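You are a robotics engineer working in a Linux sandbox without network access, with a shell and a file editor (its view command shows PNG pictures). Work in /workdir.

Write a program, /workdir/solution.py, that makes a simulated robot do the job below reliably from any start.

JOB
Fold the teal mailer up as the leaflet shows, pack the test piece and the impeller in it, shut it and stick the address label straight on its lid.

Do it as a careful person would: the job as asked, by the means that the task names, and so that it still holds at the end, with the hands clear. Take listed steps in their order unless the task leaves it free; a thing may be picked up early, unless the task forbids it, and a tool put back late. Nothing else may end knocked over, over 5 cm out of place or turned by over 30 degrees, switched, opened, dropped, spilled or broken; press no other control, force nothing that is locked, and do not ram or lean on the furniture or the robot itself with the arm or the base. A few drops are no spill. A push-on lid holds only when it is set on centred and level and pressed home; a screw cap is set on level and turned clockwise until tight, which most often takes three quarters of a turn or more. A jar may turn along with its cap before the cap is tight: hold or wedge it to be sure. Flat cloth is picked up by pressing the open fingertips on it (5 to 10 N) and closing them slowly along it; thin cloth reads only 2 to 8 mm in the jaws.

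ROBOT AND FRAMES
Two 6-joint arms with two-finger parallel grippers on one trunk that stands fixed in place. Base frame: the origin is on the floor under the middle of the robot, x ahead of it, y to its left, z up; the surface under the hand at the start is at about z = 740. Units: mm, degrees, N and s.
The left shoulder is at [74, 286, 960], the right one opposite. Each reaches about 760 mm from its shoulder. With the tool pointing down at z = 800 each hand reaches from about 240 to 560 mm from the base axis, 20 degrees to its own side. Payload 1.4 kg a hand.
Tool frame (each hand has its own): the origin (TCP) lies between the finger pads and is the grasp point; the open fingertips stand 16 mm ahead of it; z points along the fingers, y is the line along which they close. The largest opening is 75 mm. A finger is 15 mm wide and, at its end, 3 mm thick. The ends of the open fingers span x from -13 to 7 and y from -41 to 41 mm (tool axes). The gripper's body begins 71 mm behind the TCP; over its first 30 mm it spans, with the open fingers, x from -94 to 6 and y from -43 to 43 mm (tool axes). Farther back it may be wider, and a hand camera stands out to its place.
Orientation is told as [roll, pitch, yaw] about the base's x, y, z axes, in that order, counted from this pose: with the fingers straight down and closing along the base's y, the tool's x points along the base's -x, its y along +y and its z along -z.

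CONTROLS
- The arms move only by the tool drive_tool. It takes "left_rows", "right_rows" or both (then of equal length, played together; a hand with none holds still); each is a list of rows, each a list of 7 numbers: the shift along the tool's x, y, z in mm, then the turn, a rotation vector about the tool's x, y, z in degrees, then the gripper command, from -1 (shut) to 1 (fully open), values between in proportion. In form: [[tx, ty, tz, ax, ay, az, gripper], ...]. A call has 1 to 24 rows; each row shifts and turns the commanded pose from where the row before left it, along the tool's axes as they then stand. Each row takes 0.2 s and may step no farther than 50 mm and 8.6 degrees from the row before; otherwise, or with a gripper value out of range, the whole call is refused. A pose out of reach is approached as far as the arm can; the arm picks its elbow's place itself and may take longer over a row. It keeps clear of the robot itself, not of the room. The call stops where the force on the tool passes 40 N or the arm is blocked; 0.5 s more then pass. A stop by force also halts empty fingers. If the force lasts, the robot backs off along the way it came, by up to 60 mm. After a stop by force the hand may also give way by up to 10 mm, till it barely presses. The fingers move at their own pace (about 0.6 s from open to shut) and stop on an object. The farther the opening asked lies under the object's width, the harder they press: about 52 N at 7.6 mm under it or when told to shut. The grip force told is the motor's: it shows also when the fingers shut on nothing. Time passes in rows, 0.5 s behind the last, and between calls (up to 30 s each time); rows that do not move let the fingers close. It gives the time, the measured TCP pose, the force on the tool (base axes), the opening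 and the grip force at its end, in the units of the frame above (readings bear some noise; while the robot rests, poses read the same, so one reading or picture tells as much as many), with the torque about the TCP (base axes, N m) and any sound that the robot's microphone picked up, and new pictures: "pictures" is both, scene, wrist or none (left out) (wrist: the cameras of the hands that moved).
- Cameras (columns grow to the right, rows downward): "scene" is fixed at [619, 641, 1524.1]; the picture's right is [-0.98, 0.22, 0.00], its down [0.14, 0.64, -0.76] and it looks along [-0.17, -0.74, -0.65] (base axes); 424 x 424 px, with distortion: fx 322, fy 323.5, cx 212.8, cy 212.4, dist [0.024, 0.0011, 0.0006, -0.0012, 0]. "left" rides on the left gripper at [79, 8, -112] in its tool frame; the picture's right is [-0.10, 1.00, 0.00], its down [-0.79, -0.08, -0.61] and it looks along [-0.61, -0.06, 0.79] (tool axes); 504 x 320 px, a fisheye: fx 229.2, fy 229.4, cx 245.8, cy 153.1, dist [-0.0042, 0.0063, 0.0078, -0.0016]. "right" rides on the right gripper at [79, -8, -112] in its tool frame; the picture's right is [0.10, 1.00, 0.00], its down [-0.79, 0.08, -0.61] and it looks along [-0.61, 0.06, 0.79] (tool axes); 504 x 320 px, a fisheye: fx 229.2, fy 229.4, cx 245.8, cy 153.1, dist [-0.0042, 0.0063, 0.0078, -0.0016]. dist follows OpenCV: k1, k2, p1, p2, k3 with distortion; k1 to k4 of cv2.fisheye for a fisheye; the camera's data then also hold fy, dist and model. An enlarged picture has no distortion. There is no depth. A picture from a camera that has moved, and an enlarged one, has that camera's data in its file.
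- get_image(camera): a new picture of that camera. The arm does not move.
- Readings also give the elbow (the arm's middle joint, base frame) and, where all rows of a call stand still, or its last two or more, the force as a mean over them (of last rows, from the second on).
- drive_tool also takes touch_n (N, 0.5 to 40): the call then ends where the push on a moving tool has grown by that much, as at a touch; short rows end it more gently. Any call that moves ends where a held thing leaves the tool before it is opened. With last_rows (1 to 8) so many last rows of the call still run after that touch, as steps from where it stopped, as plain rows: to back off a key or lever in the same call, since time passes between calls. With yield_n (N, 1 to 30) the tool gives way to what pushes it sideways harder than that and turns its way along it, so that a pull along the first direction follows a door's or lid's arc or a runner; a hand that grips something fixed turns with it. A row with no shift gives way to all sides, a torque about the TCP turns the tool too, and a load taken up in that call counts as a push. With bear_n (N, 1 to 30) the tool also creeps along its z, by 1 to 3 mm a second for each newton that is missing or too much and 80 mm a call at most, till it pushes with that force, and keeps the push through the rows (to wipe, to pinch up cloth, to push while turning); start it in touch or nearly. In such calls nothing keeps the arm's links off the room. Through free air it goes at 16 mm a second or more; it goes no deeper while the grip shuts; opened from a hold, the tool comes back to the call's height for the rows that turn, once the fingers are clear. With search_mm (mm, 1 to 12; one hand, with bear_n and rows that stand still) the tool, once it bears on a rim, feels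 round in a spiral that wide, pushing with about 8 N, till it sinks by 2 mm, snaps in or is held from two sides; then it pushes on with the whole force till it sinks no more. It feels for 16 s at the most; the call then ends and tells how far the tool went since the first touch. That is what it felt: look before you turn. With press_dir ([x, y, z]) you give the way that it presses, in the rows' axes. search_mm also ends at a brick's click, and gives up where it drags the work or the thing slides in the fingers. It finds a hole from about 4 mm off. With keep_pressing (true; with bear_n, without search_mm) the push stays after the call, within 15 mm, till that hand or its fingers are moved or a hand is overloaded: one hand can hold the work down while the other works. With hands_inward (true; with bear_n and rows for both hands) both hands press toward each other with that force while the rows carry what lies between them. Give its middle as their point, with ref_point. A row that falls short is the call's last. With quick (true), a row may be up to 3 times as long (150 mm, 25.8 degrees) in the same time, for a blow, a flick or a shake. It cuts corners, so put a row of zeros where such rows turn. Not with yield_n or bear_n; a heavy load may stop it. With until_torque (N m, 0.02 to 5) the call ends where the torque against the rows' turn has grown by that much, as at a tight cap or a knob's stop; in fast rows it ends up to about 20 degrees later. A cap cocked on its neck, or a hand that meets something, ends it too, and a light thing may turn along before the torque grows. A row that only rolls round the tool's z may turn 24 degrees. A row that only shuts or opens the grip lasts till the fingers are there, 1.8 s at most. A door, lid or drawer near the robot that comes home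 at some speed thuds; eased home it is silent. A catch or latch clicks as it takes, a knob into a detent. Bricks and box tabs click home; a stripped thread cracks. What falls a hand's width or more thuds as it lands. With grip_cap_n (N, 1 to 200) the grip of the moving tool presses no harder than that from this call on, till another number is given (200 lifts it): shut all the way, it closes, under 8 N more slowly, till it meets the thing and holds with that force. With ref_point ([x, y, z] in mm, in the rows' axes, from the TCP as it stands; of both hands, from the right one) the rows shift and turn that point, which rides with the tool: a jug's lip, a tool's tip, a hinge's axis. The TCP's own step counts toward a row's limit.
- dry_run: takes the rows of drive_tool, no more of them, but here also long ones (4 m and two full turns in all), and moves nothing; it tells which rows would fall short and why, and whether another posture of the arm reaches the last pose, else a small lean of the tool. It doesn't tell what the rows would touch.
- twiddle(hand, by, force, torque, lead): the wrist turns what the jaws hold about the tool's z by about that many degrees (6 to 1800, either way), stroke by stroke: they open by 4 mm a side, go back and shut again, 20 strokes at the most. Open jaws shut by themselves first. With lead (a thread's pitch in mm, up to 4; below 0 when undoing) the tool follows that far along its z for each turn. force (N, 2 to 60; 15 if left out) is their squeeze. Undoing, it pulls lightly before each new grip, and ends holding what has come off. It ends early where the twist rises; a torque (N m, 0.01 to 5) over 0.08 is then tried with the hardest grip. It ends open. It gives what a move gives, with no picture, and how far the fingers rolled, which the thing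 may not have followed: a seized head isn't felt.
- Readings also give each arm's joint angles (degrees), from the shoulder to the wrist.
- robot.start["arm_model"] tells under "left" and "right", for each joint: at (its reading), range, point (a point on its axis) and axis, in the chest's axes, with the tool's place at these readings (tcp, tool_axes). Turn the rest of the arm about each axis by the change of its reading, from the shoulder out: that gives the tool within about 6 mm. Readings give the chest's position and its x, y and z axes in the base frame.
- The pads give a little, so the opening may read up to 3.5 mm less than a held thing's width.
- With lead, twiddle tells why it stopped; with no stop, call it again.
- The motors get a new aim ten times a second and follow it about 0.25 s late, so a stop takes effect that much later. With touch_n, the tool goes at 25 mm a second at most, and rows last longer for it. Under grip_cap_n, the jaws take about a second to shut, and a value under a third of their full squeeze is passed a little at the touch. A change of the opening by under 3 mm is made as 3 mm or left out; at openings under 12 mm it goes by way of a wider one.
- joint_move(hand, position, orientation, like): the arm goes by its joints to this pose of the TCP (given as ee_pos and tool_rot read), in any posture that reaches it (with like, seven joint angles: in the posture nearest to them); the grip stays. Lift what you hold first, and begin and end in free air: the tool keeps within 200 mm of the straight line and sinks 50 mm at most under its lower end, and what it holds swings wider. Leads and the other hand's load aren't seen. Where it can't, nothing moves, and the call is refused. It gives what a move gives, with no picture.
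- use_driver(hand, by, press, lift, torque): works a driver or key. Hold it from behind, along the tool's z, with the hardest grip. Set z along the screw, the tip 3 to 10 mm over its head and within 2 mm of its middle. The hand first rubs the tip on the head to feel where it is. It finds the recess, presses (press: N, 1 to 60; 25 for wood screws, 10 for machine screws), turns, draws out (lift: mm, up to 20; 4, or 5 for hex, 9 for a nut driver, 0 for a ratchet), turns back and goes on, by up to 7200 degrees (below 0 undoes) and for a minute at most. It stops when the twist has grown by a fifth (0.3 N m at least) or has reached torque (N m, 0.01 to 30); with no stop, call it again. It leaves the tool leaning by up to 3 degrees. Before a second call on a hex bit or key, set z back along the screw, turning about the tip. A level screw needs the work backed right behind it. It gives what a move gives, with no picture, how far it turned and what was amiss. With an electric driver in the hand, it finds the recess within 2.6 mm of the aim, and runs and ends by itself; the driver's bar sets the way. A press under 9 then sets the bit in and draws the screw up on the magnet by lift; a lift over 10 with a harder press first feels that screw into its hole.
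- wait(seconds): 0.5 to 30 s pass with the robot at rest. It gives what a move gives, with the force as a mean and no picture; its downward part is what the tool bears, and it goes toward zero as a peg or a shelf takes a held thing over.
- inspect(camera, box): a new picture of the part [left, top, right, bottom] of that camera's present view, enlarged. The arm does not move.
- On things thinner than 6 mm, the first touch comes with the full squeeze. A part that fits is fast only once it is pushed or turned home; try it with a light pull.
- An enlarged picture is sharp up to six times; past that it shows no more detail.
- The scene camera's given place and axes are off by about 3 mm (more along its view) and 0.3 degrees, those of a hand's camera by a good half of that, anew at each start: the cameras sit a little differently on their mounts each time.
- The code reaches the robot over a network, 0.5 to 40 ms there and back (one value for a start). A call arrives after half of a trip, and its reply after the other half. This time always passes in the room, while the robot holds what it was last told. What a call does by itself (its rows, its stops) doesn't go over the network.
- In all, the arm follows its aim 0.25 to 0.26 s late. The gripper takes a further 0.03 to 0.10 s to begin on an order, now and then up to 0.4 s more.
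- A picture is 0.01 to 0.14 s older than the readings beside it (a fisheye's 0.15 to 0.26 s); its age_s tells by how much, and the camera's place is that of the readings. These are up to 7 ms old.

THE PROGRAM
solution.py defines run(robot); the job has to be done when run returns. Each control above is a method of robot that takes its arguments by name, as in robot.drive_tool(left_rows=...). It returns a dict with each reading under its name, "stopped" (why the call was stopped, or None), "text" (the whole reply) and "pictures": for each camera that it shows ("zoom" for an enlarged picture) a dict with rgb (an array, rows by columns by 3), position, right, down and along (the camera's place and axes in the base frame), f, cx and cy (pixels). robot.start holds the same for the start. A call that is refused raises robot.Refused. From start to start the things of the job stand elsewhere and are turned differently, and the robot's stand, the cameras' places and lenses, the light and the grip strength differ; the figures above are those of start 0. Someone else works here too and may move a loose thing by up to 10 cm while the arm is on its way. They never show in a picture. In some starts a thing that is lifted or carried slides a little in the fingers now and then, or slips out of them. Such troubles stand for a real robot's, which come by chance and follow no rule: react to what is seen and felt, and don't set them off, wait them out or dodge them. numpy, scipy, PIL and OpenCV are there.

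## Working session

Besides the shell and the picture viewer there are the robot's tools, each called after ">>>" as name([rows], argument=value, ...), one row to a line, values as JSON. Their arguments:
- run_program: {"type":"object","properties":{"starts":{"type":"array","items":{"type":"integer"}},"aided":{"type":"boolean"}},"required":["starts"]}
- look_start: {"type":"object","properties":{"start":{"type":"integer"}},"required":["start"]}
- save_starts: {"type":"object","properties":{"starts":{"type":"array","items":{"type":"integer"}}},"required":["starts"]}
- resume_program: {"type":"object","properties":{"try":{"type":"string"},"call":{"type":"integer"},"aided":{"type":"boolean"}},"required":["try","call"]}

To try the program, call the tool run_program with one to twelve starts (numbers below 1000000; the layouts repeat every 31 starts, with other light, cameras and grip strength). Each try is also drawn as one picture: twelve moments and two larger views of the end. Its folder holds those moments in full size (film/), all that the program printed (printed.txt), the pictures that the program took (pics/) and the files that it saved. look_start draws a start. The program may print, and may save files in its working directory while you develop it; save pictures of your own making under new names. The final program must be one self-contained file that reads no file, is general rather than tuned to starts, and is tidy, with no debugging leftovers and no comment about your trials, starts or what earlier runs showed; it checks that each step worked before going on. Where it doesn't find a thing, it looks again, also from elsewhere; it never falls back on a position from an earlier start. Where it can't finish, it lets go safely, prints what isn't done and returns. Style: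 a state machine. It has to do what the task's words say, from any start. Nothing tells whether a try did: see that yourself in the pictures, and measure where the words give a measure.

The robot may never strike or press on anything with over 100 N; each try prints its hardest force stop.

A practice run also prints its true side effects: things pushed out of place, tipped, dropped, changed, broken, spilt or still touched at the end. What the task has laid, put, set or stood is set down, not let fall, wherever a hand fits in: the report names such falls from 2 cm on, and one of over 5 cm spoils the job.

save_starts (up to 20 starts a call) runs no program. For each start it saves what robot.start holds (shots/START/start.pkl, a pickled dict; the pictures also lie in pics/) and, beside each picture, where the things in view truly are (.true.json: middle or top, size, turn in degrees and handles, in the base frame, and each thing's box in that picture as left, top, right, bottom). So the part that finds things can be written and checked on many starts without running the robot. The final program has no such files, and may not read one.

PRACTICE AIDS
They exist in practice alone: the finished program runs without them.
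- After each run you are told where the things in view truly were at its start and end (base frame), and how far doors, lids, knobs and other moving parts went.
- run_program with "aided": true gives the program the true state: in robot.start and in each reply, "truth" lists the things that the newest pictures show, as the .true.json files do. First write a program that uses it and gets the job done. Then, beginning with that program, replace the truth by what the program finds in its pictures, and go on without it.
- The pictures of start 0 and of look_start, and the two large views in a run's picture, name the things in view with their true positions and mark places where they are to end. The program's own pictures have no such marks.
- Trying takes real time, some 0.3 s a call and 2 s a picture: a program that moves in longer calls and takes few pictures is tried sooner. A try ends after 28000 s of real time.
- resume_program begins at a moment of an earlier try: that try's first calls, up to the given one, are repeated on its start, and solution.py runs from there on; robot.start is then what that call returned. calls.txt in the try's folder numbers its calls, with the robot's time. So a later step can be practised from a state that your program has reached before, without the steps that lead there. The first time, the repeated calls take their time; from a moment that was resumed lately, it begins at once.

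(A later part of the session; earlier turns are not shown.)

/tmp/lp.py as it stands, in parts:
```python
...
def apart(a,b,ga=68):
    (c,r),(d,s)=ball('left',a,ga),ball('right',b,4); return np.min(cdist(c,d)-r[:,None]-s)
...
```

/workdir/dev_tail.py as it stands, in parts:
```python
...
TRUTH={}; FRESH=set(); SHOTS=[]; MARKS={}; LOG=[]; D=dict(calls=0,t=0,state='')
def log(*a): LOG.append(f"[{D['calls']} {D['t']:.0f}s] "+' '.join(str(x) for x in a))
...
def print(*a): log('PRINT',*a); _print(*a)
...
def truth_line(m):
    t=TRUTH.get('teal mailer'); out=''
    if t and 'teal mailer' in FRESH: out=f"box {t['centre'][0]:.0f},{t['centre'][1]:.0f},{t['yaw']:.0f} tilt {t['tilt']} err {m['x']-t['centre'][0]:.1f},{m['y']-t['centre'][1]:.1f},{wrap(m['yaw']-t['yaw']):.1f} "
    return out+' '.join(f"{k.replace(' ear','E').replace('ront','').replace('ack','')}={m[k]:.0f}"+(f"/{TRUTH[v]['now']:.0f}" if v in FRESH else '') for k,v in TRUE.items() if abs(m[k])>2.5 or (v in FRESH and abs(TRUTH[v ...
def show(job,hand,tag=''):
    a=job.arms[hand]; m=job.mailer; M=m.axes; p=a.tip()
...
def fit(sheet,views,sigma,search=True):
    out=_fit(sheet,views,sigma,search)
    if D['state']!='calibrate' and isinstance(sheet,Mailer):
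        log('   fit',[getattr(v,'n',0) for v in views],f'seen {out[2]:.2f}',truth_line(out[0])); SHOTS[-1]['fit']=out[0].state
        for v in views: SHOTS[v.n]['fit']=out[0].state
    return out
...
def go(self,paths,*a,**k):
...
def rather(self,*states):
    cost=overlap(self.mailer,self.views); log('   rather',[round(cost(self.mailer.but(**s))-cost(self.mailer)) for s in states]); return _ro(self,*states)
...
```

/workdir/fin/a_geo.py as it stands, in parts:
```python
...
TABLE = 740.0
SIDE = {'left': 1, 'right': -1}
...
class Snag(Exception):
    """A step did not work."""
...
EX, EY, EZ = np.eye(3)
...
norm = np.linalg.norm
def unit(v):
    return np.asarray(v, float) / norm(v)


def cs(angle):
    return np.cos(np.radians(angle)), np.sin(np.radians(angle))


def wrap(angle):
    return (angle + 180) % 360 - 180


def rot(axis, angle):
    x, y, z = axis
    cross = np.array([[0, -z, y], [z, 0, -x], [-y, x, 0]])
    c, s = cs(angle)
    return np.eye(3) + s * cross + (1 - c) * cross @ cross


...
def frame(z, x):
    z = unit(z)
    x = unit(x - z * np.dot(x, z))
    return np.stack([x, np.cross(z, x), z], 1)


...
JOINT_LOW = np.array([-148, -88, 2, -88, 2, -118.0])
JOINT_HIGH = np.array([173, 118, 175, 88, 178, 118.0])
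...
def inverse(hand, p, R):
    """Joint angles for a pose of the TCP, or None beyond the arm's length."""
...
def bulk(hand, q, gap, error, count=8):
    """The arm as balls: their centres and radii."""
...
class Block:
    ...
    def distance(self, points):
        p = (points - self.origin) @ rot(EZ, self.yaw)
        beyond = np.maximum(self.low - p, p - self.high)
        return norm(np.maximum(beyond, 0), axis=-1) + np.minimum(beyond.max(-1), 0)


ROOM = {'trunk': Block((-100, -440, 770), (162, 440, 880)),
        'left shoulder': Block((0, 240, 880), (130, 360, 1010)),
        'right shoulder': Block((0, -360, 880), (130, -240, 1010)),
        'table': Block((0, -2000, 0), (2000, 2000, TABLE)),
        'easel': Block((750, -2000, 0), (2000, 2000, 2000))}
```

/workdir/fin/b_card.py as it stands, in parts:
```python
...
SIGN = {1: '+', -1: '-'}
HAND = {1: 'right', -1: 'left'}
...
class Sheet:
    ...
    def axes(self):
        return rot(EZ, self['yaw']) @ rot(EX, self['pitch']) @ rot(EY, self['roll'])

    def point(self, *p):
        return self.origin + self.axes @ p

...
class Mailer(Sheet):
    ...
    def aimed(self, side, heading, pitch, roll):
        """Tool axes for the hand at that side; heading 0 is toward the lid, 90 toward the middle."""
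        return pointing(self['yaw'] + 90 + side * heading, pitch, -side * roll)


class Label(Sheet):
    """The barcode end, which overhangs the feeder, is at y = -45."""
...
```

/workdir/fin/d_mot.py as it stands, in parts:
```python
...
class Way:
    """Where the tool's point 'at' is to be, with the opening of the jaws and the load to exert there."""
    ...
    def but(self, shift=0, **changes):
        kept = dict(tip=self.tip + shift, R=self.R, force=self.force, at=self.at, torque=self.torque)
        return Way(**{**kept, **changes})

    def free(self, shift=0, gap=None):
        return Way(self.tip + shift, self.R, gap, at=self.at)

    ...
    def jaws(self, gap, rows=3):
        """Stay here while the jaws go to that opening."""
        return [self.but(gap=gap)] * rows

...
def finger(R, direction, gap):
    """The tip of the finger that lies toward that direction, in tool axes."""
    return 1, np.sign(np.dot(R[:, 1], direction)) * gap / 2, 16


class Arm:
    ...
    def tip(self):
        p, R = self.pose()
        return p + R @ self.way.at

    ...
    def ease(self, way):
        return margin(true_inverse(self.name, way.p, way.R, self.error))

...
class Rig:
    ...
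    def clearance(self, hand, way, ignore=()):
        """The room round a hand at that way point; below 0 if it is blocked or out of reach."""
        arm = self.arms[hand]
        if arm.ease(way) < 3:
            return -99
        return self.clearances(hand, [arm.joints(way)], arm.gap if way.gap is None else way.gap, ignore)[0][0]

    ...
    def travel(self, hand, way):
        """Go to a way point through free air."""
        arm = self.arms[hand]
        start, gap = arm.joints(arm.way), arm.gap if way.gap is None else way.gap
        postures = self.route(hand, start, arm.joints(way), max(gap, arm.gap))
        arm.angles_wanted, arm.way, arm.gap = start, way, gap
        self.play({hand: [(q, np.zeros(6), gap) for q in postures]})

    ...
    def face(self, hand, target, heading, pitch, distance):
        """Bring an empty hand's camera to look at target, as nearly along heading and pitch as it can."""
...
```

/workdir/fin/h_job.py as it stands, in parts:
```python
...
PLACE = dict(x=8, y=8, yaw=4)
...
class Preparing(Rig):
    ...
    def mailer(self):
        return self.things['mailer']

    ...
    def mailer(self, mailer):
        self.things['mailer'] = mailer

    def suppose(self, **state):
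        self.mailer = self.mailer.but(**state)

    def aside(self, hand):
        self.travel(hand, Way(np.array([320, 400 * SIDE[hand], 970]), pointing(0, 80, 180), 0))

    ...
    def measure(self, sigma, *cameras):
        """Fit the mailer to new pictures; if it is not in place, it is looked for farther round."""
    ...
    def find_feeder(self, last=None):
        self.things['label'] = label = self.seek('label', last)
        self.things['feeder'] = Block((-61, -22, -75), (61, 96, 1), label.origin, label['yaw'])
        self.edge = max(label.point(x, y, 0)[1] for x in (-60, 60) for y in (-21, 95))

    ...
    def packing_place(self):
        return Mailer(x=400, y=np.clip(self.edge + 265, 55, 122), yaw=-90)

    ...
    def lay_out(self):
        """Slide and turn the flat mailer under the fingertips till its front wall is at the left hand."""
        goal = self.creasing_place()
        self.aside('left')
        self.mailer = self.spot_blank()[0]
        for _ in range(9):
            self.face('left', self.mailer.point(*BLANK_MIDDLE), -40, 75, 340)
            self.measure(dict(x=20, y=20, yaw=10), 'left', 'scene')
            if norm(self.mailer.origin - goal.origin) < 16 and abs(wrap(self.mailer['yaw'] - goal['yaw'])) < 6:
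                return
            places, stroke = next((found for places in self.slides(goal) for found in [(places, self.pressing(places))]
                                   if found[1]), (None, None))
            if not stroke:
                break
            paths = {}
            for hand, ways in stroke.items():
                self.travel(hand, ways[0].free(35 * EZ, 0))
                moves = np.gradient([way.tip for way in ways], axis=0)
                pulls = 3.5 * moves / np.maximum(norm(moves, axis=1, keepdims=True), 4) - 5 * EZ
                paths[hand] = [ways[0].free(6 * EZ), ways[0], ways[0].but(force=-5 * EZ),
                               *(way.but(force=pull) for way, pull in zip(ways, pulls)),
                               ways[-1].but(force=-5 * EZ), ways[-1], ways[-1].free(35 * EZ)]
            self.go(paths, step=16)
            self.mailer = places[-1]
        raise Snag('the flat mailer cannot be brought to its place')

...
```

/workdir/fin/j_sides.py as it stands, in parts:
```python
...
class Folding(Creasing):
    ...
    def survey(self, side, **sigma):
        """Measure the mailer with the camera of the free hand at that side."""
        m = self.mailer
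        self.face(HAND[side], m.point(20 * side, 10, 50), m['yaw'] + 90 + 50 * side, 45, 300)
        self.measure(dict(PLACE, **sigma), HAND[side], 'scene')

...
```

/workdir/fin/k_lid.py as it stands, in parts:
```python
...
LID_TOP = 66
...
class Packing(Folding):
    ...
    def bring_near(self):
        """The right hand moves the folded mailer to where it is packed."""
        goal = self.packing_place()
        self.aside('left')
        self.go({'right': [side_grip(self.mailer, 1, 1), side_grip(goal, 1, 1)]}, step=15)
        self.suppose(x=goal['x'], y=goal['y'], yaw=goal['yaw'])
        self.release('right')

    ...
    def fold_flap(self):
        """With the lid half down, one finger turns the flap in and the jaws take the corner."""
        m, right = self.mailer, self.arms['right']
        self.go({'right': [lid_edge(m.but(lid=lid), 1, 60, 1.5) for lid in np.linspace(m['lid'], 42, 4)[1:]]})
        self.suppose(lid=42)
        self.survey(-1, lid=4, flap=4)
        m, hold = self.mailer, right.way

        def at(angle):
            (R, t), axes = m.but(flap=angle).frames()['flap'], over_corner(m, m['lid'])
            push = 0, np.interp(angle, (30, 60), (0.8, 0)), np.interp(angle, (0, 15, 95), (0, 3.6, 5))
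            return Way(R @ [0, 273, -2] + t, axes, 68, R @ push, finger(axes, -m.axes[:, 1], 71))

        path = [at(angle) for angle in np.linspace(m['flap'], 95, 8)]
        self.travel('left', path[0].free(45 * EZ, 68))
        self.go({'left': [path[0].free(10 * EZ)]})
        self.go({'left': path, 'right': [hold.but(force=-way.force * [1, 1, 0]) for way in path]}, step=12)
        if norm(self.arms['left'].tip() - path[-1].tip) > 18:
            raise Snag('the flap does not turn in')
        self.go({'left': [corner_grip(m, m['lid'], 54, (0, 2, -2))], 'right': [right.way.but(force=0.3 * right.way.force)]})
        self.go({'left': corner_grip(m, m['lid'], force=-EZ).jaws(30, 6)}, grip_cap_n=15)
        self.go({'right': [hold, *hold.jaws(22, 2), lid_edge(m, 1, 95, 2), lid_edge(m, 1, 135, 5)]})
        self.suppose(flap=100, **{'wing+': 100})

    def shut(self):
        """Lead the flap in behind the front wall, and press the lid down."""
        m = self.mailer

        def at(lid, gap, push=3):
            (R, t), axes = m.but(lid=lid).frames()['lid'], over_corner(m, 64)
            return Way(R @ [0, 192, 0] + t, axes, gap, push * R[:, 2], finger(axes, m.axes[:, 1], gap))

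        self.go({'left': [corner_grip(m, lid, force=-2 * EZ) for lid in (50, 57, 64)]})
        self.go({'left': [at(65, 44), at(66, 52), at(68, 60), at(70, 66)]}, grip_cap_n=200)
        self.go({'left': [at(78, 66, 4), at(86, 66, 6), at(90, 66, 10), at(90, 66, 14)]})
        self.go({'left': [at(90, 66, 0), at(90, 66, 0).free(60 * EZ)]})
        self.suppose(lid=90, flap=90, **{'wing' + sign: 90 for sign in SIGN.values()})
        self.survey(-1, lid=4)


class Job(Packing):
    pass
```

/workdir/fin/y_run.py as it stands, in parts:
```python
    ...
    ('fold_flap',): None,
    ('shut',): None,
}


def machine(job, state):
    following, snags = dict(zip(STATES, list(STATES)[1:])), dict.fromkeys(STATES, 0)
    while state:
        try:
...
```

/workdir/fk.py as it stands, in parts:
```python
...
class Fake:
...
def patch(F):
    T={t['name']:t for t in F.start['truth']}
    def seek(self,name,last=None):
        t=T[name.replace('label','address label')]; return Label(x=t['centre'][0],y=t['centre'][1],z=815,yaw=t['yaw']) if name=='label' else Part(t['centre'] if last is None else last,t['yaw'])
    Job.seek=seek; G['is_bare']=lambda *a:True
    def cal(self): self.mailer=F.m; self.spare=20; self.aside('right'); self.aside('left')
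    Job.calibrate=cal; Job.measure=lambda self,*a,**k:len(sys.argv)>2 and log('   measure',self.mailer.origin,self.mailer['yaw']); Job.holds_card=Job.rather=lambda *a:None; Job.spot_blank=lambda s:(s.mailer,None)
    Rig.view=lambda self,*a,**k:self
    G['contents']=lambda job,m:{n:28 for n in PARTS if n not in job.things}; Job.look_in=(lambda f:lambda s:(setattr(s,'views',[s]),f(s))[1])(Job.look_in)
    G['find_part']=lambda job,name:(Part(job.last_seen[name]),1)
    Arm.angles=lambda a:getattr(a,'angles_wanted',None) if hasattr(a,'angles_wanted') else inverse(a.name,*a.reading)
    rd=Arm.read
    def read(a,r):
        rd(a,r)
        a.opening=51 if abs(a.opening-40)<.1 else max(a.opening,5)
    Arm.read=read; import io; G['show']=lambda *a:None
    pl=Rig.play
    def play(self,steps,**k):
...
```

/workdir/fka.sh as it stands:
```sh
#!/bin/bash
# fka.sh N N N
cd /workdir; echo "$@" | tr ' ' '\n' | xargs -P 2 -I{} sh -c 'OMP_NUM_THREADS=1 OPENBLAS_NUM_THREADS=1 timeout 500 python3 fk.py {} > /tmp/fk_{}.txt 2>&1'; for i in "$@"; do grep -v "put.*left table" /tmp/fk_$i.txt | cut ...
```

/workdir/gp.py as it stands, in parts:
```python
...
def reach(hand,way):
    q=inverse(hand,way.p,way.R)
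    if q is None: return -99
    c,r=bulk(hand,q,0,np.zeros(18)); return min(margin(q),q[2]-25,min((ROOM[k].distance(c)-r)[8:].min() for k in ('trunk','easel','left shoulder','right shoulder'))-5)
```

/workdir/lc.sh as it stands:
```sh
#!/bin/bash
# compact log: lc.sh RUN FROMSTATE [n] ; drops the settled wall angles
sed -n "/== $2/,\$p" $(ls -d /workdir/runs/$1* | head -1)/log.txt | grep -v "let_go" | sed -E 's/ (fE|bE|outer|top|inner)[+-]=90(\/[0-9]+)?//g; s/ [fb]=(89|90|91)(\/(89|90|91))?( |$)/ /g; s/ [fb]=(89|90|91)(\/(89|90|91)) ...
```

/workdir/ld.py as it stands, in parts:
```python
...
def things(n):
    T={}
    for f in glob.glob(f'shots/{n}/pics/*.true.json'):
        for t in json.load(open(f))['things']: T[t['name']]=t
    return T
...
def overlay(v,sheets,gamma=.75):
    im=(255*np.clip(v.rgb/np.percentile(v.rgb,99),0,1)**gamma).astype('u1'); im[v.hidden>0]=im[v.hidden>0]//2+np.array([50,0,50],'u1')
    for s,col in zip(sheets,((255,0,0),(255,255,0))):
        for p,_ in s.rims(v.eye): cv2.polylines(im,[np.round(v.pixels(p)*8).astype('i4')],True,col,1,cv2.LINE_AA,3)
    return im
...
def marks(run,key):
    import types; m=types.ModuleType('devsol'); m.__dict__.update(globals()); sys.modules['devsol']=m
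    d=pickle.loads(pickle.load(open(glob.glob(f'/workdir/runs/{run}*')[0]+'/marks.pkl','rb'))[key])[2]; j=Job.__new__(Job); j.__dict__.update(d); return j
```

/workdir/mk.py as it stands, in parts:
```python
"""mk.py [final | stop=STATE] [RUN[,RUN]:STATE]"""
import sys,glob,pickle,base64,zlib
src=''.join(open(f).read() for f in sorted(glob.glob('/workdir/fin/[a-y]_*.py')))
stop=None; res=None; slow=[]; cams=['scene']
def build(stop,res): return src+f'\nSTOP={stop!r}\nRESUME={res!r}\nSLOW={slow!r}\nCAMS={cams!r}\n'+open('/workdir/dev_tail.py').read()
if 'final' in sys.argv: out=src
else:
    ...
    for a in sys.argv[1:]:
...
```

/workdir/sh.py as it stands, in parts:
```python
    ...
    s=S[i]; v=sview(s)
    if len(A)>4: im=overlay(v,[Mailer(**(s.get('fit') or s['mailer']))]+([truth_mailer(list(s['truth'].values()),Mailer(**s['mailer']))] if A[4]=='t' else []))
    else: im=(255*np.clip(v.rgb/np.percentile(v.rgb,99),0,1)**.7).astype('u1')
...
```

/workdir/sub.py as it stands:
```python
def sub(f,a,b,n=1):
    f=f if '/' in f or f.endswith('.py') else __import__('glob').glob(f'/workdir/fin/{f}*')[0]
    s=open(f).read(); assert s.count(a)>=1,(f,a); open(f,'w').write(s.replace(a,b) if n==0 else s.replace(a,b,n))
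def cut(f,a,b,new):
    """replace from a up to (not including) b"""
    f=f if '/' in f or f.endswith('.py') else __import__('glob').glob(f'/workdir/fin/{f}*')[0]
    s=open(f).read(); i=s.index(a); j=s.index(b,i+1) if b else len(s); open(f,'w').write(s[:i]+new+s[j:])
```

View /workdir/pics/m.png

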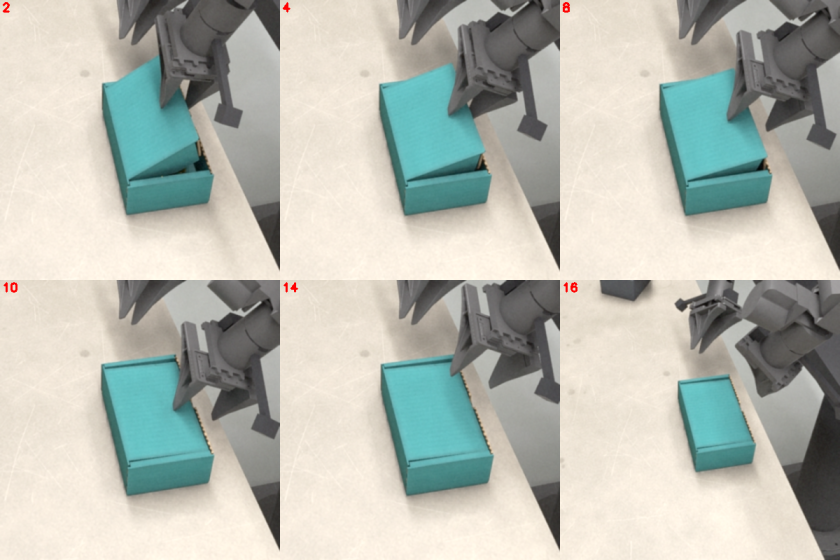

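```bash
cd /workdir; cat > /tmp/lb.py <<'E'
exec(open('/workdir/gp.py').read())
def G(b,f): c,s=cs(b); z=np.array([-s,c,0]); return np.stack([np.cross(f*EZ,z),f*EZ,z],1)
def peel(L,th,b,f):
    R=L.axes@rot(EX,-th)@G(b,f); gap=min(28/cs(th)[0],75)
    return [Way(L.point(0,y-45,z),R,g,at=finger(R,-EZ,g)) for y,z,g in ((-20,60,gap),(5,-13,gap),(13,2,0),(45,100,0))]
def lay(m,b,f):
    R=m.axes@rot(EX,-32)@G(b,f); return [Way(m.point(25,y,66+z),R,0) for y,z in ((-13,80),(-24,6),(-70,30))]
def ball(h,w,g): q=inverse(h,w.p,w.R); return bulk(h,q,g,np.zeros(18))
B=range(-45,46,15)
print('pick: best margin (theta) for flip +1 | flip -1, beta',list(B))
for n in range(31):
    t=things(n)['address label']; L=Label(x=t['centre'][0],y=t['centre'][1],z=815,yaw=t['yaw']); row=[]
    for f in (1,-1):
        for b in B:
            r=[(min(reach('right',w) for w in peel(L,th,b,f)),th) for th in (45,55,65,72)]; ok=[x for x in r if x[0]>8]
            row.append(f'{min(ok,key=lambda x:abs(x[1]-54))[1]}' if ok else (' ~' if max(r)[0]>2 else ' .'))
        row.append('|')
    print(f"{n:2d} {t['centre'][0]:.0f} {t['centre'][1]:.0f} {t['yaw']+90:4.0f}",*row)
print('stick')
for x,y,yaw in ((408,60,-92),(408,125,-92),(465,60,-90),(465,-10,-62),(465,30,-62),(465,60,-62),(465,60,-45),(430,60,-60)):
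    m=Mailer(x=x,y=y,yaw=yaw); row=[]
    lw=Way(m.point(25,33,66),m.aimed(-1,95,48,180))
    for f in (1,-1):
        for b in B:
            W=lay(m,b,f); r=min(reach('right',w) for w in W)
            if r>-50: (c,rr),(d,s)=ball('right',W[1],12),ball('left',lw,0); a=np.min(cdist(c,d)-rr[:,None]-s)
            row.append(f'{r:3.0f}/{a:<2.0f}' if r>-50 else '   .  ')
        row.append('|')
    print(x,y,yaw,f"L{reach('left',lw):.0f}",*row)
E
python3 /tmp/lb.py
```

```text
pick: best margin (theta) for flip +1 | flip -1, beta [-45, -30, -15, 0, 15, 30, 45]
 0 477 -477  -35  .  . 55 55 55 55 55 | 55 55 55 55 55 55 55 |
 1 338 -453   10 72 65 55 55 55 55  . | 72  ~  .  .  .  .  . |
 2 278 -428  -25  . 65 72 72  ~  .  ~ | 55 55 65 72 72  .  . |
 3 353 -389   -1 55 65 65 55 55 55 55 | 55 55 65 65  ~  .  . |
 4 232 -335  -22  .  .  .  .  .  .  . |  ~  .  .  .  .  .  . |
 5 368 -412   -1 55 55 55 55 55 55 55 | 55 55 55 55  .  .  . |
 6 406 -194  -16  .  .  .  .  ~ 55 55 |  . 55 55 55 55 55 55 |
 7 572 -258   -9  .  . 55 55 55 55 55 | 45 55 55 55 55 55 55 |
 8 418 -324    2 65 55 55 55 55 55 55 | 55 55 55 55 55  ~  . |
 9 248 -429   -3  .  .  .  .  ~ 55  ~ |  .  .  .  .  .  .  . |
10 419 -375  -11  ~ 55 55 55 55 55 55 | 55 55 55 55 55 55  . |
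11 437 -255  -35  .  .  .  .  .  .  ~ |  . 45 55 55 55 55 55 |
12 530 -399   23 55 55 55 55 55  ~  . | 45  ~  .  .  .  .  . |
13 504 -295  -25  .  .  .  ~ 55 55 55 |  . 55 55 55 55 55 55 |
14 512 -427   21 55 55 55 55 55  ~  . | 45  ~  .  .  .  .  . |
15 538 -399   37 55 55 55 55 45  .  . |  .  .  .  .  .  .  . |
16 366 -371    9 65 65 55 55 55 55 55 | 55 55 65 72  .  .  . |
17 424 -313   -8  .  ~ 55 55 55 55 55 | 55 55 55 55 55 55 55 |
18 421 -374  -31  .  .  . 55 55 55 55 | 55 55 55 55 55 55 55 |
19 471 -440    1 55 55 55 55 55 55 45 | 55 55 55 55  ~  .  . |
20 450 -441    1 55 55 55 55 55 55 45 | 55 55 55 55  .  .  . |
21 444 -471   31 55 55 55 55 55  .  . |  .  .  .  .  .  .  . |
22 363 -390    0 55 55 55 55 55 55 55 | 55 55 55 55  ~  .  . |
23 389 -424    6 55 55 55 55 55 55 45 | 55 55 55  ~  .  .  . |
24 328 -479  -39  .  ~ 55 65 55 55 55 | 55 55 55 55 55 55  ~ |
25 392 -359  -24  .  . 72 55 55 55 55 | 55 55 55 55 55 55 55 |
26 544 -428   30 55 55 55 55 45  .  . |  .  .  .  .  .  .  . |
27 530 -287   -2  . 55 55 55 55 55 55 | 55 55 55 55 55 55 55 |
28 346 -308  -25  .  .  .  ~ 65 65 65 | 55 55 55 55 65 65 72 |
29 313 -268  -22  .  .  .  . 72  .  ~ | 45 55 55 55 65 72  . |
30 348 -408  -31  .  . 55 65 65 55 55 | 55 55 55 55 55 65 55 |
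stick
408 60 -92 L48    .      .      .   -27/42  -9/41   1/41 -10/39 |    .      .    17/39  16/42  16/41  12/41  -1/40 |
408 125 -92 L40    .      .      .   -33/42 -14/41  -3/41  -4/39 |    .      .      .    16/42  16/41  12/41   4/40 |
465 60 -90 L46    .      .   -34/42 -12/42  -0/41   7/41  10/39 |    .      .    30/39  38/42  46/41  38/41  26/40 |
465 -10 -62 L61  -3/40  14/41  23/42  24/42  29/41  38/41  28/39 |  22/34  36/41  36/39  27/42  23/41  24/41  18/40 |
465 30 -62 L62 -11/40   9/41  19/42  25/42  29/41  33/41  32/39 |  21/34  33/41  44/39  34/42  29/41  28/41  25/40 |
465 60 -62 L60 -17/40   5/41  16/42  22/42  27/41  30/41  34/39 |  21/34  32/41  46/39  40/42  34/41  33/41  29/40 |
465 60 -45 L70  22/40  28/41  32/42  36/42  41/41  36/41  23/39 |  31/34  35/41  31/39  27/42  22/41  14/41  -1/40 |
430 60 -60 L62 -22/40   3/41  15/42  22/42  27/41  31/41  35/39 |  20/34  16/41  23/39  35/42  28/41  26/41  29/40 |
```

```bash
cd /workdir; python3 - <<'E'
exec(open('/tmp/lb.py').read().split("B=range")[0])
def why(w):
    q=inverse('right',w.p,w.R)
    if q is None: return -99,'x'
    c,r=bulk('right',q,w.gap,np.zeros(18)); o=[(q[i]-JOINT_LOW[i],f'j{i+1}-') for i in range(6)]+[(JOINT_HIGH[i]-q[i],f'j{i+1}+') for i in range(6)]+[((ROOM[k].distance(c)-r)[8:].min(),k[:2]) for k in ('trunk','right shoulder','table')]
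    return min(o)
def peel(L,th,b,f):
    R=L.axes@rot(EX,-th)@G(b,f); gap=min(28/cs(th)[0],75)
    return [Way(L.point(0,y-45,z),R,g,at=finger(R,-EZ,g)) for y,z,g in ((-8,10,gap),(5,-13,gap),(13,2,0),(45,70,0))]
for n in (4,9):
  t=things(n)['address label']; L=Label(x=t['centre'][0],y=t['centre'][1],z=815,yaw=t['yaw']); print(n,t['centre'],t['yaw'])
  for f in (1,-1):
    for th in (45,55,65,72,78):
        print(f'{f:2d}',th,*[f'{x[0][0]:4.0f}{x[0][1]:3s}{x[1]}' for b in range(-75,76,15) for x in [min((why(w),i) for i,w in enumerate(peel(L,th,b,f)))]])
E
```

```text
4 [232.0, -335.0, 815.0] -112.0
 1 45  -26tr 1  -34j6-3  -48j6-3  -53j6+3  -70ri 1  -85ri 2  -46tr 0  -47tr 1  -67ri 0  -49tr 0  -42tr 0
 1 55  -36j6-3  -48j6-3  -60j6+3  -56j6+0  -68ri 2  -74ri 2  -42tr 0  -40tr 0  -50tr 2  -47tr 2  -39tr 0
 1 65  -48j6-3  -61j6-3  -56j6+2  -36j6+2  -41ri 2  -55ri 2  -38tr 1  -40tr 0  -45tr 2  -46tr 2  -40tr 2
 1 72  -56j6-3  -60j6+2  -46j6+2  -25j6+2  -22tr 1  -36ri 2  -35tr 1  -40tr 0  -42tr 2  -43tr 2  -40tr 2
 1 78  -62j6+3  -53j6+2  -38j6+2  -18j6+2  -18tr 1  -25tr 1  -32tr 1  -40tr 0  -40tr 2  -38tr 2  -40tr 2
-1 45  -22ta 1    5tr 1  -24ri 2  -52ri 0  -52ri 0  -43ri 1  -73ri 1  -75ri 0  -51j6-3  -47tr 2  -42tr 0
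-1 55  -21ta 1    5ta 1   -8ri 0  -25ri 0  -32ri 0  -39ri 1  -71ri 2  -65ri 2  -54j6-0  -60j6+3  -41j6+3
-1 65  -21ta 1    5ta 1    4tr 0   -8tr 2  -13ri 2  -24ri 2  -45ri 2  -54ri 2  -34j6-2  -59j6-2  -53j6+3
-1 72  -23ta 1    5ta 1    9tr 0    0tr 0   -5tr 0   -7tr 0  -25ri 2  -39ri 2  -23j6-2  -49j6-2  -61j6+3
-1 78  -26ta 1    6ta 1   13tr 0    6tr 0    0tr 0   -3tr 0   -7tr 0  -22ri 2  -18tr 0  -41j6-2  -60j6-2
9 [248.0, -429.0, 815.0] -93.0
 1 45  -57j6+3  -73ri 2  -84ri 1  -71ri 1  -36tr 1  -27ri 0   -8tr 0    0tr 0    8tr 0   -4j4+3  -23ta 1
 1 55  -57j6+0  -45ri 2  -62ri 1  -46ri 1  -21tr 1  -15tr 0   -8tr 0    2tr 0   10tr 0   -3j4+3  -22ta 1
 1 65  -44j6+2  -15ri 2  -39ri 2  -24ri 2   -5tr 2   -7tr 0   -5tr 0    6tr 0   12j4+3   -3j4+3  -21ta 1
 1 72  -36j6+2   -3tr 2  -20ri 2   -8ri 2    1tr 0   -0tr 0   -1tr 0    8tr 0   10j4+3   -3j4+3  -23ta 1
 1 78  -30j6+2    0tr 2   -4tr 2    3tr 2    7tr 0    6tr 0    5tr 0   12tr 0    9j4+3   -4j4+3  -27ta 1
-1 45  -13tr 2  -22tr 0  -49ri 2  -99x  1  -73ri 1  -51ri 1  -62j6+0  -61j6+3  -44j6+3  -32j6+3  -23j6+3
-1 55  -17ta 1   -8tr 0  -25ri 2  -63ri 2  -53ri 1  -30ri 1  -43j6-0  -62j6-0  -57j6+3  -44j6+3  -35j6+3
-1 65  -20ta 1    1tr 2   -6tr 2  -31ri 2  -31ri 2  -20ri 2  -31j6-2  -48j6-2  -61j6-2  -56j6+3  -46j6+3
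-1 72  -21ta 1    5ta 1   -0tr 2   -7ri 2  -10ri 2   -6j6-2  -24j6-2  -40j6-2  -53j6-2  -62j6-0  -53j6+3
-1 78  -20ta 1    6ta 1    5tr 2    6tr 0    5tr 0   -2j6-2  -19j6-2  -34j6-2  -46j6-2  -57j6-2  -60j6+3
```

```bash
cd /workdir; python3 - <<'E'
exec(open('sub.py').read())
cut('k_',"class Job(Packing)",None,"")
sub('k_',"""grip_cap_n=15)
""","""grip_cap_n=15)
        if not 33 < self.arms['left'].opening < 50:
            raise Snag('the corner of the lid is not in the jaws')
""")
cut('k_',"        self.go({'left': [at(78, 66, 4)",None,"""        self.go({'left': [at(78, 66, 4), at(86, 66, 5), at(90, 66, 6), at(90, 66, 10)]})
        down = self.arms['left'].tip()[2] < TABLE + LID_TOP + 3
        self.go({'left': [at(90, 66, 0), at(90, 66, 0).free(60 * EZ)]})
        self.suppose(lid=90, flap=90, **{'wing' + sign: 90 for sign in SIGN.values()})
        self.survey(-1)
        if not down or self.rather(dict(lid=54, flap=16), dict(lid=70, flap=100)):
            raise Snag('the lid has not gone home')


""")
open('fin/l_label.py','w').write('''# ------------------------------------------------------ the job: the label

LABEL_SPOT = (25, 2)        # the middle of the label on the lid, as the leaflet shows it


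def label_hold(slant, flip):
    """Tool axes, given in the label's axes, for a grip on its barcode end."""
    along = rot(EZ, slant) @ EY
    return frame(along, np.cross(flip * EZ, along))


def peeling(label, hold, bend):
    """Way points that hook a finger under the overhang, and those that shut the jaws and peel the label off."""
    R, wide = label.axes @ rot(EX, -bend) @ hold, min(29 / cs(bend)[0], 75)
    low = min(13, wide * cs(bend)[0] - 10)

    def at(y, z, gap):
        return Way(label.point(0, y, z), R, gap, at=finger(R, -EZ, gap))

    return ([at(y, z, wide) for y, z in ((-52, 60), (-53, 0), (-42, -low))],
            [at(-35, 2 - low, wide), at(-33, -5, wide), at(-32, 0, wide),
             *(at(-32, 2, gap) for gap in [*np.arange(wide, 0, -7), 0, 0, 0])],
            [at(y, z, 0) for y, z in ((-28, 15), (-21, 30), (-7, 55), (0, 75), (0, 95))])


def laying(place, hold, y, z, gap=None):
    """The right hand with the label, far end down, over the place where it is to lie."""
    return Way(place.point(0, y, z), place.axes @ rot(EX, -32) @ hold, gap)


class Job(Packing):
    """Turns the shut mailer to the right hand and puts the label on."""

    hold = None

    def label_place(self):
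        return Label(**dict(zip('xyz', self.mailer.point(*LABEL_SPOT, LID_TOP))), yaw=self.mailer['yaw'])

    def turn(self):
        """Take the mailer between the fingertips of both hands and slide it round."""
        goal = Mailer(x=460, y=self.packing_place()['y'], yaw=-50)

        def at(side, share, out=0, up=0, squeeze=0):
            m = self.mailer.but(**{key: (1 - share) * self.mailer[key] + share * goal[key] for key in PLACE})
            return Way(m.point(side * (97 + out), 0, 42 + up), m.aimed(side, 55 - 0.8 * side * (90 + m['yaw']), 50, 180),
                       0, m.axes @ EX * -side * squeeze)

        for _ in range(4):
            if norm(self.mailer.origin - goal.origin) < 25 and abs(self.mailer['yaw'] - goal['yaw']) < 8:
                return
            for side, hand in HAND.items():
                self.travel(hand, at(side, 0, 30, 70))
            self.go({hand: [at(side, 0, 15), at(side, 0), *(at(side, share, squeeze=6) for share in np.linspace(0, 1, 5)),
                            at(side, 1), at(side, 1, 15), at(side, 1, 30, 70)] for side, hand in HAND.items()}, step=14)
            self.suppose(**{key: goal[key] for key in PLACE})
            self.survey(-1)
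        raise Snag('the mailer cannot be turned')

    def peel(self):
        """Take the label by its overhang, in the grip that suits both the feeder and the lid."""
        arm, place = self.arms['right'], self.label_place()
        self.find_feeder(self.things['label'].origin)
        label = self.things['label']

        def merit(grip):
            slant, flip, bend = grip
            hold = label_hold(slant, flip)
            hook, _, lift = peeling(label, hold, bend)
            room = min(min(arm.ease(way), self.clearance('right', way, ('feeder', 'label', 'mailer', 'left')))
                       for way in (*hook, *lift[::4], laying(place, hold, -13, 65), laying(place, hold, -60, 14)))
            return min(room, 14) - abs(slant) / 15 - abs(bend - 53) / 5

        slant, flip, bend = grip = max(itertools.product(range(-45, 46, 15), (1, -1), (45, 55, 65, 72)), key=merit)
        if merit(grip) < -5:
            raise Snag('the label is out of reach')
        self.hold = label_hold(slant, flip)
        hook, close, lift = peeling(label, self.hold, bend)
        self.travel('right', hook[0])
        self.go({'right': hook[1:]}, step=12)
        self.go({'right': close}, step=4)
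        self.go({'right': lift}, step=8)
        arm.load = np.array([[*[1, 0, 16] + np.array([x, y, 0]) @ self.hold, 12] for x in (-20, 20) for y in (10, 35, 62)])

    def aim_label(self):
        """Hold the label over the lid; gives the place to lay it at, allowing for how it sits in the jaws."""
        aim = place = self.label_place()
        self.travel('right', laying(aim, self.hold, -13, 100))
        self.face('left', place.point(0, 10, 20), place['yaw'] - 10, 65, 240)
        for _ in range(3):
            self.go({'right': [laying(aim, self.hold, -13, 62)]})
            self.measure(dict(x=4, y=4, yaw=2), 'left', 'scene')
            place = self.label_place()
            label = aim.but(pitch=-37, **dict(zip('xyz', self.arms['right'].tip() + aim.axes @ rot(EX, -37) @ EY * 27.5)))
            label = label.but(yaw=place['yaw'])
            label, _, seen = fit(label, self.views, dict(x=5, y=5, z=4, yaw=6, pitch=4))
            if seen < 0.4:
                raise Snag('the label is not in the jaws')
            turn = wrap(place['yaw'] - label['yaw'])
            shift = (place.point(0, 45, 0) - label.point(0, 45, 0)) * [1, 1, 0]
            x, y, _ = aim.point(0, 45, 0) + shift - rot(EZ, aim['yaw'] + turn) @ EY * 45
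            aim = aim.but(x=x, y=y, yaw=aim['yaw'] + turn)
            if abs(turn) < 1.5 and norm(shift) < 3:
                break
        return aim

    def dab(self, x, y, pitch=70):
        """Way points that press on the label at that point of it."""
        way = Way(self.label_place().point(x, y, -2), self.mailer.aimed(-1, 95, pitch, 180), 0)
        return [way.free(12 * EZ), way, *[way.but(force=8 * unit(way.R[:, 2] - 2 * EZ))] * 2, way, way.free(12 * EZ)]

    def stick(self):
        """Lay the label down, far end first, and let go of it while the left hand presses on that end."""
        aim, press = self.aim_label(), self.dab(0, 30, 48)

        def at(y, z, gap=None):
            return laying(aim, self.hold, y, z, gap)

        self.travel('left', press[0].free(45 * EZ))
        self.go({'right': [at(-13, 50), at(-13, 42), at(-17, 32), at(-21, 20), at(-24, 10), at(-25, 6)]}, step=4)
        self.go({'left': press[:4]}, step=15)
        self.arms['right'].load = np.zeros((0, 4))
        self.go({'right': [*at(-25, 12).jaws(12, 2), at(-35, 12), at(-50, 14)]}, step=4)
        self.go({'right': [at(-75, 40)]})
        self.go({'left': [*press[4:], press[-1].free(30 * EZ)]})

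    def smooth(self):
        """Press the label on all over, and see that it lies straight."""
        self.aside('right')
        path = [way for y in (38, 19, 0, -19, -38) for x in (-17, 17) for way in self.dab(x, y)]
        self.travel('left', path[0].free(30 * EZ))
        self.go({'left': [*path, path[-1].free(30 * EZ)]})
        self.face('left', self.label_place().origin, self.mailer['yaw'], 80, 260)
        self.measure(PLACE, 'left', 'scene')
        place = self.label_place()
        label, _, seen = fit(place.but(z=place['z'] - 1), self.views, dict(x=8, y=8, yaw=5))
        if seen < 0.5 or abs(wrap(label['yaw'] - place['yaw'])) > 5 or norm(label.origin - place.origin) > 15:
            raise Snag('the label does not lie straight on the lid')

    def finish(self):
        for hand in SIDE:
            self.aside(hand)


''')
sub('y_',"""    ('shut',): None,
""","""    ('shut',): None,
    ('turn',): None,
    ('peel',): None,
    ('stick',): None,
    ('smooth',): None,
    ('finish',): None,
""")
sub('fk.py',"a.opening=51 if abs(a.opening-40)<.1 else max(a.opening,5)","a.opening=51 if abs(a.opening-40)<.1 else 40 if abs(a.opening-30)<.1 else max(a.opening,5)")
sub('fk.py',"G['find_part']=","G['fit']=lambda s,*a,**k:(s,0,1)\n    G['find_part']=")
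sub('dev_tail.py',"    return out\n_play","""    if isinstance(sheet,Label) and D['state'] in('stick','smooth'):
        L=out[0]; t=TRUTH.get('address label'); x=TRUTH['teal mailer']
        log('   label fit',f'seen {out[2]:.2f}',L.origin,f"yaw {L['yaw']:.1f} pitch {L['pitch']:.0f}",t and f"true {t['centre']} {t['yaw']} {t['tilt']} {t['foot_top_z']} in box {rot(EZ,-x['yaw'])@(np.array(t['centre'])-x['centre'])} {wrap(t['yaw']-x['yaw'])}")
        for v in views: SHOTS[v.n]['label']=L.state
    return out
_play""")
sub('sh.py',"im=overlay(v,[Mailer(**(s.get('fit') or s['mailer']))]+(","im=overlay(v,[Label(**s['label']) if 'label' in s else Mailer(**(s.get('fit') or s['mailer']))]+(")
E
python3 mk.py; L=16 ./fka.sh 0 6 4 9 15 11
```

```text
2057 lines
--- 0 robot 550 cpu 36 calls 200
[179 485s]   ! peel 1836 right feeder -2
[184 500s]   ! stick 1874 arms 7
--- 6 robot 556 cpu 37 calls 203
[52 135s]   ! bend_back 1355 right feeder 5
[94 252s]   ! fold_ear 1464 right feeder 3
[182 489s]   ! peel 1836 right feeder -2
[184 496s]   ! aim_label 1843 arms 2
[185 499s]   ! face 885 arms 7
[187 504s]   ! stick 1874 arms 7
--- 4 robot 537 cpu 44 calls 199
[176 463s]   ! peel 1835 right feeder 2
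[177 465s]   ! peel 1836 right feeder -13
[178 469s]   ! peel 1837 right feeder -0
[179 473s]   ! aim_label 1843 arms -32
[180 477s]   ! face 885 arms -22
[182 483s]   ! stick 1874 arms 7
--- 9 robot 562 cpu 35 calls 206
[184 495s]   ! peel 1836 right feeder -8
[185 499s]   ! peel 1837 right feeder 4
[190 513s]   ! stick 1874 arms 7
--- 15 robot 547 cpu 34 calls 200
[26 61s]   ! lay_out 1248 arms -28
[27 63s]   ! lay_out 1248 arms -21
[179 481s]   ! peel 1836 right feeder -2
[184 497s]   ! stick 1874 arms 7
--- 11 robot 547 cpu 37 calls 199
[89 239s]   ! fold_ear 1464 right feeder 2
[178 478s]   ! peel 1836 right feeder -2
[180 485s]   ! aim_label 1843 arms 2
[183 495s]   ! stick 1874 arms 7
```

```bash
cd /workdir; python3 - <<'E'
exec(open('sub.py').read())
sub('h_',"""            paths = {}
            for hand, ways in stroke.items():
""","""            paths = {}
            if self.apart(left=stroke['left'][0].free(35 * EZ), right=self.arms['right'].way) < 35:
                self.aside('right')
            for hand, ways in stroke.items():
""")
sub('l_',"""            for side, hand in HAND.items():
                self.travel(hand, at(side, 0, 30, 70))
""","""            for side in (-1, 1):
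                self.travel(HAND[side], at(side, 0, 30, 70))
""")
sub('l_',"        self.find_feeder(self.things['label'].origin)\n","        self.aside('left')\n        self.find_feeder(self.things['label'].origin)\n")
sub('l_',"('feeder', 'label', 'mailer', 'left')","('feeder', 'label', 'mailer')")
sub('l_',"        self.arms['right'].load = np.zeros((0, 4))\n","")
sub('l_',"        self.travel('left', press[0].free(45 * EZ))\n","        self.travel('left', press[0].free(45 * EZ))\n        self.arms['right'].load = np.zeros((0, 4))\n")
sub('y_',"    ('turn',): None,","    ('turn',): ('turn',),")
E
python3 mk.py; L=16 ./fka.sh 4 15; python3 - <<'E'
import pickle
d=pickle.load(open('/workdir/runs/080_start0/marks.pkl','rb')); print(list(d))
E
python3 mk.py 080:shut
```

```text
2060 lines
--- 4 robot 536 cpu 29 calls 199
[177 466s]   ! peel 1838 right feeder 2
[178 468s]   ! peel 1839 right feeder -13
[179 472s]   ! peel 1840 right feeder -0
[183 484s]   ! stick 1877 arms 7
--- 15 robot 552 cpu 29 calls 202
[181 487s]   ! peel 1839 right feeder -2
[186 502s]   ! stick 1877 arms 7
['fold_flap', 'shut']
resume 080_start0 call 377
2060 lines
```

>>> resume_program(try="080_start0", call=377, aided=true)

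```text
start 0: the program ran to its end; ended at 899 s after 61 calls; force stops 0; side effects: none; picture: runs/081_start0/film.png
truly, at the start (base frame, mm): teal mailer middle [487.0, -158.0, 741.0], turned 99.0 degrees; test piece middle [434.0, 111.0, 749.0], turned 162.0 degrees; teal mailer inside top [483.0, -158.0, 743.0], turned 99.0 degrees; impeller middle [428.0, 209.0, 749.0], turned -119.0 degrees; address label middle [477.0, -477.0, 815.0], turned -125.0 degrees; teal mailer lid middle [315.0, -185.0, 741.0], turned to -0.0 degrees (shut 90.0, open 0.0); teal mailer back wall middle [400.0, -172.0, 741.0], turned to -0.0 degrees (shut 90.0, open 0.0); teal mailer left lid wing middle [331.0, -289.0, 741.0], turned to 0.0 degrees (shut 90.0, open 0.0); teal mailer tuck flap middle [233.0, -198.0, 741.0], turned to -0.0 degrees (shut 90.0, open 0.0); teal mailer left back ear middle [420.0, -285.0, 741.0], turned to 0.0 degrees (shut 90.0, open 0.0); teal mailer right lid wing middle [298.0, -81.0, 741.0], turned to 0.0 degrees (shut 90.0, open 0.0); teal mailer right back ear middle [384.0, -58.0, 741.0], turned to 0.0 degrees (shut 90.0, open 0.0); teal mailer left outer wall middle [507.0, -281.0, 741.0], turned to -0.0 degrees (shut 90.0, open 0.0); teal mailer right inner wall middle [457.0, 34.0, 741.0], turned to 0.0 degrees (shut 90.0, open 0.0); teal mailer right wall top middle [462.0, 0.0, 741.0], turned to 0.0 degrees (shut 90.0, open 0.0); teal mailer right outer wall middle [468.0, -34.0, 741.0], turned to -0.0 degrees (shut 90.0, open 0.0)
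truly, at the end (base frame, mm): address label middle [488.0, 52.0, 804.0], turned -55.0 degrees; label feeder middle [508.0, -499.0, 777.0], turned -125.0 degrees; teal mailer left wall top middle [416.0, 139.0, 805.0], turned to 83.9 degrees (shut 90.0, open 0.0); teal mailer left outer wall middle [414.0, 142.0, 773.0], turned to 89.6 degrees (shut 90.0, open 0.0); teal mailer left inner wall middle [418.0, 136.0, 774.0], turned to 95.4 degrees (shut 90.0, open 0.0); teal mailer left lid wing middle [424.0, 129.0, 780.0], turned to 102.7 degrees (shut 90.0, open 0.0); teal mailer lid middle [468.0, 66.0, 802.0], turned to 91.4 degrees (shut 90.0, open 0.0); teal mailer back wall middle [513.0, 98.0, 773.0], turned to 91.0 degrees (shut 90.0, open 0.0); teal mailer front wall middle [421.0, 33.0, 773.0], turned to 89.4 degrees (shut 90.0, open 0.0)
truly, parts that move: teal mailer lid turns from 90 (shut) to 0 (open) degrees: -0 at the start, -1.3 to 91.5 on the way, 91.4 at the end; teal mailer back wall turns from 90 (shut) to 0 (open) degrees: -0 at the start, -0 to 91.2 on the way, 91 at the end; teal mailer left lid wing turns from 90 (shut) to 0 (open) degrees: 0 at the start, 0 to 103 on the way, 102.7 at the end; teal mailer tuck flap turns from 90 (shut) to 0 (open) degrees: -0 at the start, -1 to 115.2 on the way, 88.1 at the end; teal mailer left back ear turns from 90 (shut) to 0 (open) degrees: 0 at the start, 0 to 0 on the way, 0 at the end; teal mailer right lid wing turns from 90 (shut) to 0 (open) degrees: 0 at the start, 0 to 172 on the way, 103.2 at the end; teal mailer right back ear turns from 90 (shut) to 0 (open) degrees: 0 at the start, 0 to 0 on the way, 0 at the end; teal mailer left outer wall turns from 90 (shut) to 0 (open) degrees: -0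 at the start, -0 to 89.9 on the way, 89.6 at the end
```

```bash
cd /workdir; W=200 ./lc.sh 081 shut 50 | sed 's/wing.*//'
```

```text
== shut
STOP stopped in row 7 (left hand): the held thing left the tool; the commanded pose is now the measured one
shut:1748 l tip [-3.2 -26.7 86.3] err [-3.2 -1.7 -0.5] push [0.3 -0.1 -1.5] gap 29.3
shut:1749 l tip [-4.5 -14.7 85. ] err [-4.5 -4.3 -6.3] push [0.2 -1.3 -1.7] gap 66.6
shut:1750 l tip [-4.6 -21. 64. ] err [-4.6 -5.5 -2.6] push [0.6 2.9 -13.3] gap 67.0
shut:1752 l tip [-1.2 -16.9 126.4] err [-1.2 -1.5 -0.2] push [0.6 2.8 -3.7] gap 66.4
fit [0, 1] seen 0.86 box 409,69,-93 err 1.1,-4.4,0.3 lid=90/92 flap=90/88 
rather [5308, 1139]
end cpu 1 box 409,69,-93 err 1.1,-4.4,0.3 lid=90/92 flap=90/88 
== turn
turn:1811 r tip [100.1 135.5 107. ] err [-0.5 -0.8 -5. ] push [0.8 -0.4 1.2] gap 0.0
turn:1811 l tip [-85. -37.8 112. ] err [1.1 -2. 0. ] push [-0.3 0.2 0.1] gap 0.0
fit [2, 3] seen 0.92 box 468,66,-55 err 2.1,-3.9,0.4 lid=90/92 flap=90/88 
end cpu 1 box 468,66,-55 err 2.1,-3.9,0.4 lid=90/92 flap=90/88 
== peel
seek label [477.1 -482.1 815. ] err [0.1 -5.1] yaw -124 -125.0
peel:1838 r tip [401.1 -326. 58.7] err [-7.1 -1.1 -3.3] push [-1.7 -1.9 4.1] gap 51.0
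peel:1839 r tip [420.1 -319.1 93.5] err [2.5 2.2 16.5] push [3.4 2.8 -6.7] gap 0.2
peel:1840 r tip [443.8 -313.6 168.3] err [-3.6 -3.7 -1.7] push [-0.2 0.1 0.3] gap 0.2
end cpu 5 box 468,66,-55 err 2.1,-3.9,0.4 lid=90/92 flap=90/88 
== stick
aim_label:1849 r tip [24.2 -8. 129.2] err [-0.8 3. 1.2] push [0.8 -4.2 2.6] gap 0.2
fit [6, 7] seen 0.65 box 468,66,-55 err -0.8,-1.5,0.3 lid=90/92 flap=90/88 
label fit seen 0.76 [499.1 56.3 852.2] yaw -55.3 pitch -36 true [500.0, 58.0, 845.0] -56.0 39 [817.0, 872.0] in box [24.9 21.6 104. ] -1.0
aim_label:1849 r tip [29. -19.6 123.6] err [0.2 1.1 -4.4] push [1. -6.4 4.1] gap 0.2
fit [8, 9] seen 0.72 box 468,66,-55 err -0.2,-1.3,0.6 lid=90/92 flap=90/88 
label fit seen 0.81 [490. 48.2 847.1] yaw -55.4 pitch -37 true [491.0, 49.0, 840.0] -56.0 40 [812.0, 868.0] in box [27.1 9.1 99. ] -1.0
aim_label:1849 r tip [28.8 -17.4 126.8] err [1.3 1.7 -1.2] push [0.2 -2.4 1.6] gap 0.2
fit [10, 11] seen 0.69 box 468,66,-55 err -0.2,-1.2,0.6 lid=90/92 flap=90/88 
label fit seen 0.86 [492.9 50.1 849.1] yaw -54.5 pitch -38 true [493.0, 51.0, 842.0] -55.0 40 [814.0, 870.0] in box [26.6 11.9 101. ] 0.0
stick:1879 r tip [24.4 -25. 76.6] err [-1.9 6.7 4.6] push [1.5 -7.3 4.2] gap 0.2
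stick:1880 l tip [26.9 31.2 70.8] err [1.9 -0.8 6.8] push [2.8 0.2 -9.3] gap 0.0
stick:1881 r tip [27.1 -52.6 79.2] err [0.1 4. -0.8] push [1.2 -6.3 4.2] gap 12.2
stick:1882 r tip [26.8 -78.1 106.5] err [-0.9 3.5 0.5] push [1.4 -7.3 4.4] gap 12.2
stick:1883 l tip [25.8 30.7 106. ] err [0.8 -1.3 -0. ] push [0.6 0.4 -0.9] gap 0.0
end cpu 3 box 468,65,-55 err -0.2,-0.2,0.6 lid=90/91 flap=90/88 
== smooth
smooth:1890 l tip [42.1 -38. 105.4] err [0.1 -2. -0.6] push [-0. 0.2 0.1] gap 0.0
fit [12, 13] seen 0.81 box 467,66,-55 err 1.8,-5.0,0.2 lid=90/91 flap=90/88 
label fit seen 1.00 [489.5 49.4 805. ] yaw -55.3 pitch 0 true [488.0, 52.0, 804.0] -55.0 2 [802.0, 806.0] in box [23.5 9.2 63. ] 0.0
end cpu 1 box 467,66,-55 err 1.8,-5.0,0.2 lid=90/91 flap=90/88 
== finish
end cpu 0 box 467,66,-55 err 1.8,-5.0,0.2 lid=90/91 flap=90/88 
```

```bash
cd /workdir; python3 sh.py 081 4,10,12,13 2 1 o; python3 - <<'E'
import cv2
a=cv2.imread('/workdir/runs/081_start0/film.png'); print(a.shape)
E
```

```text
(1000, 1280, 3)
```

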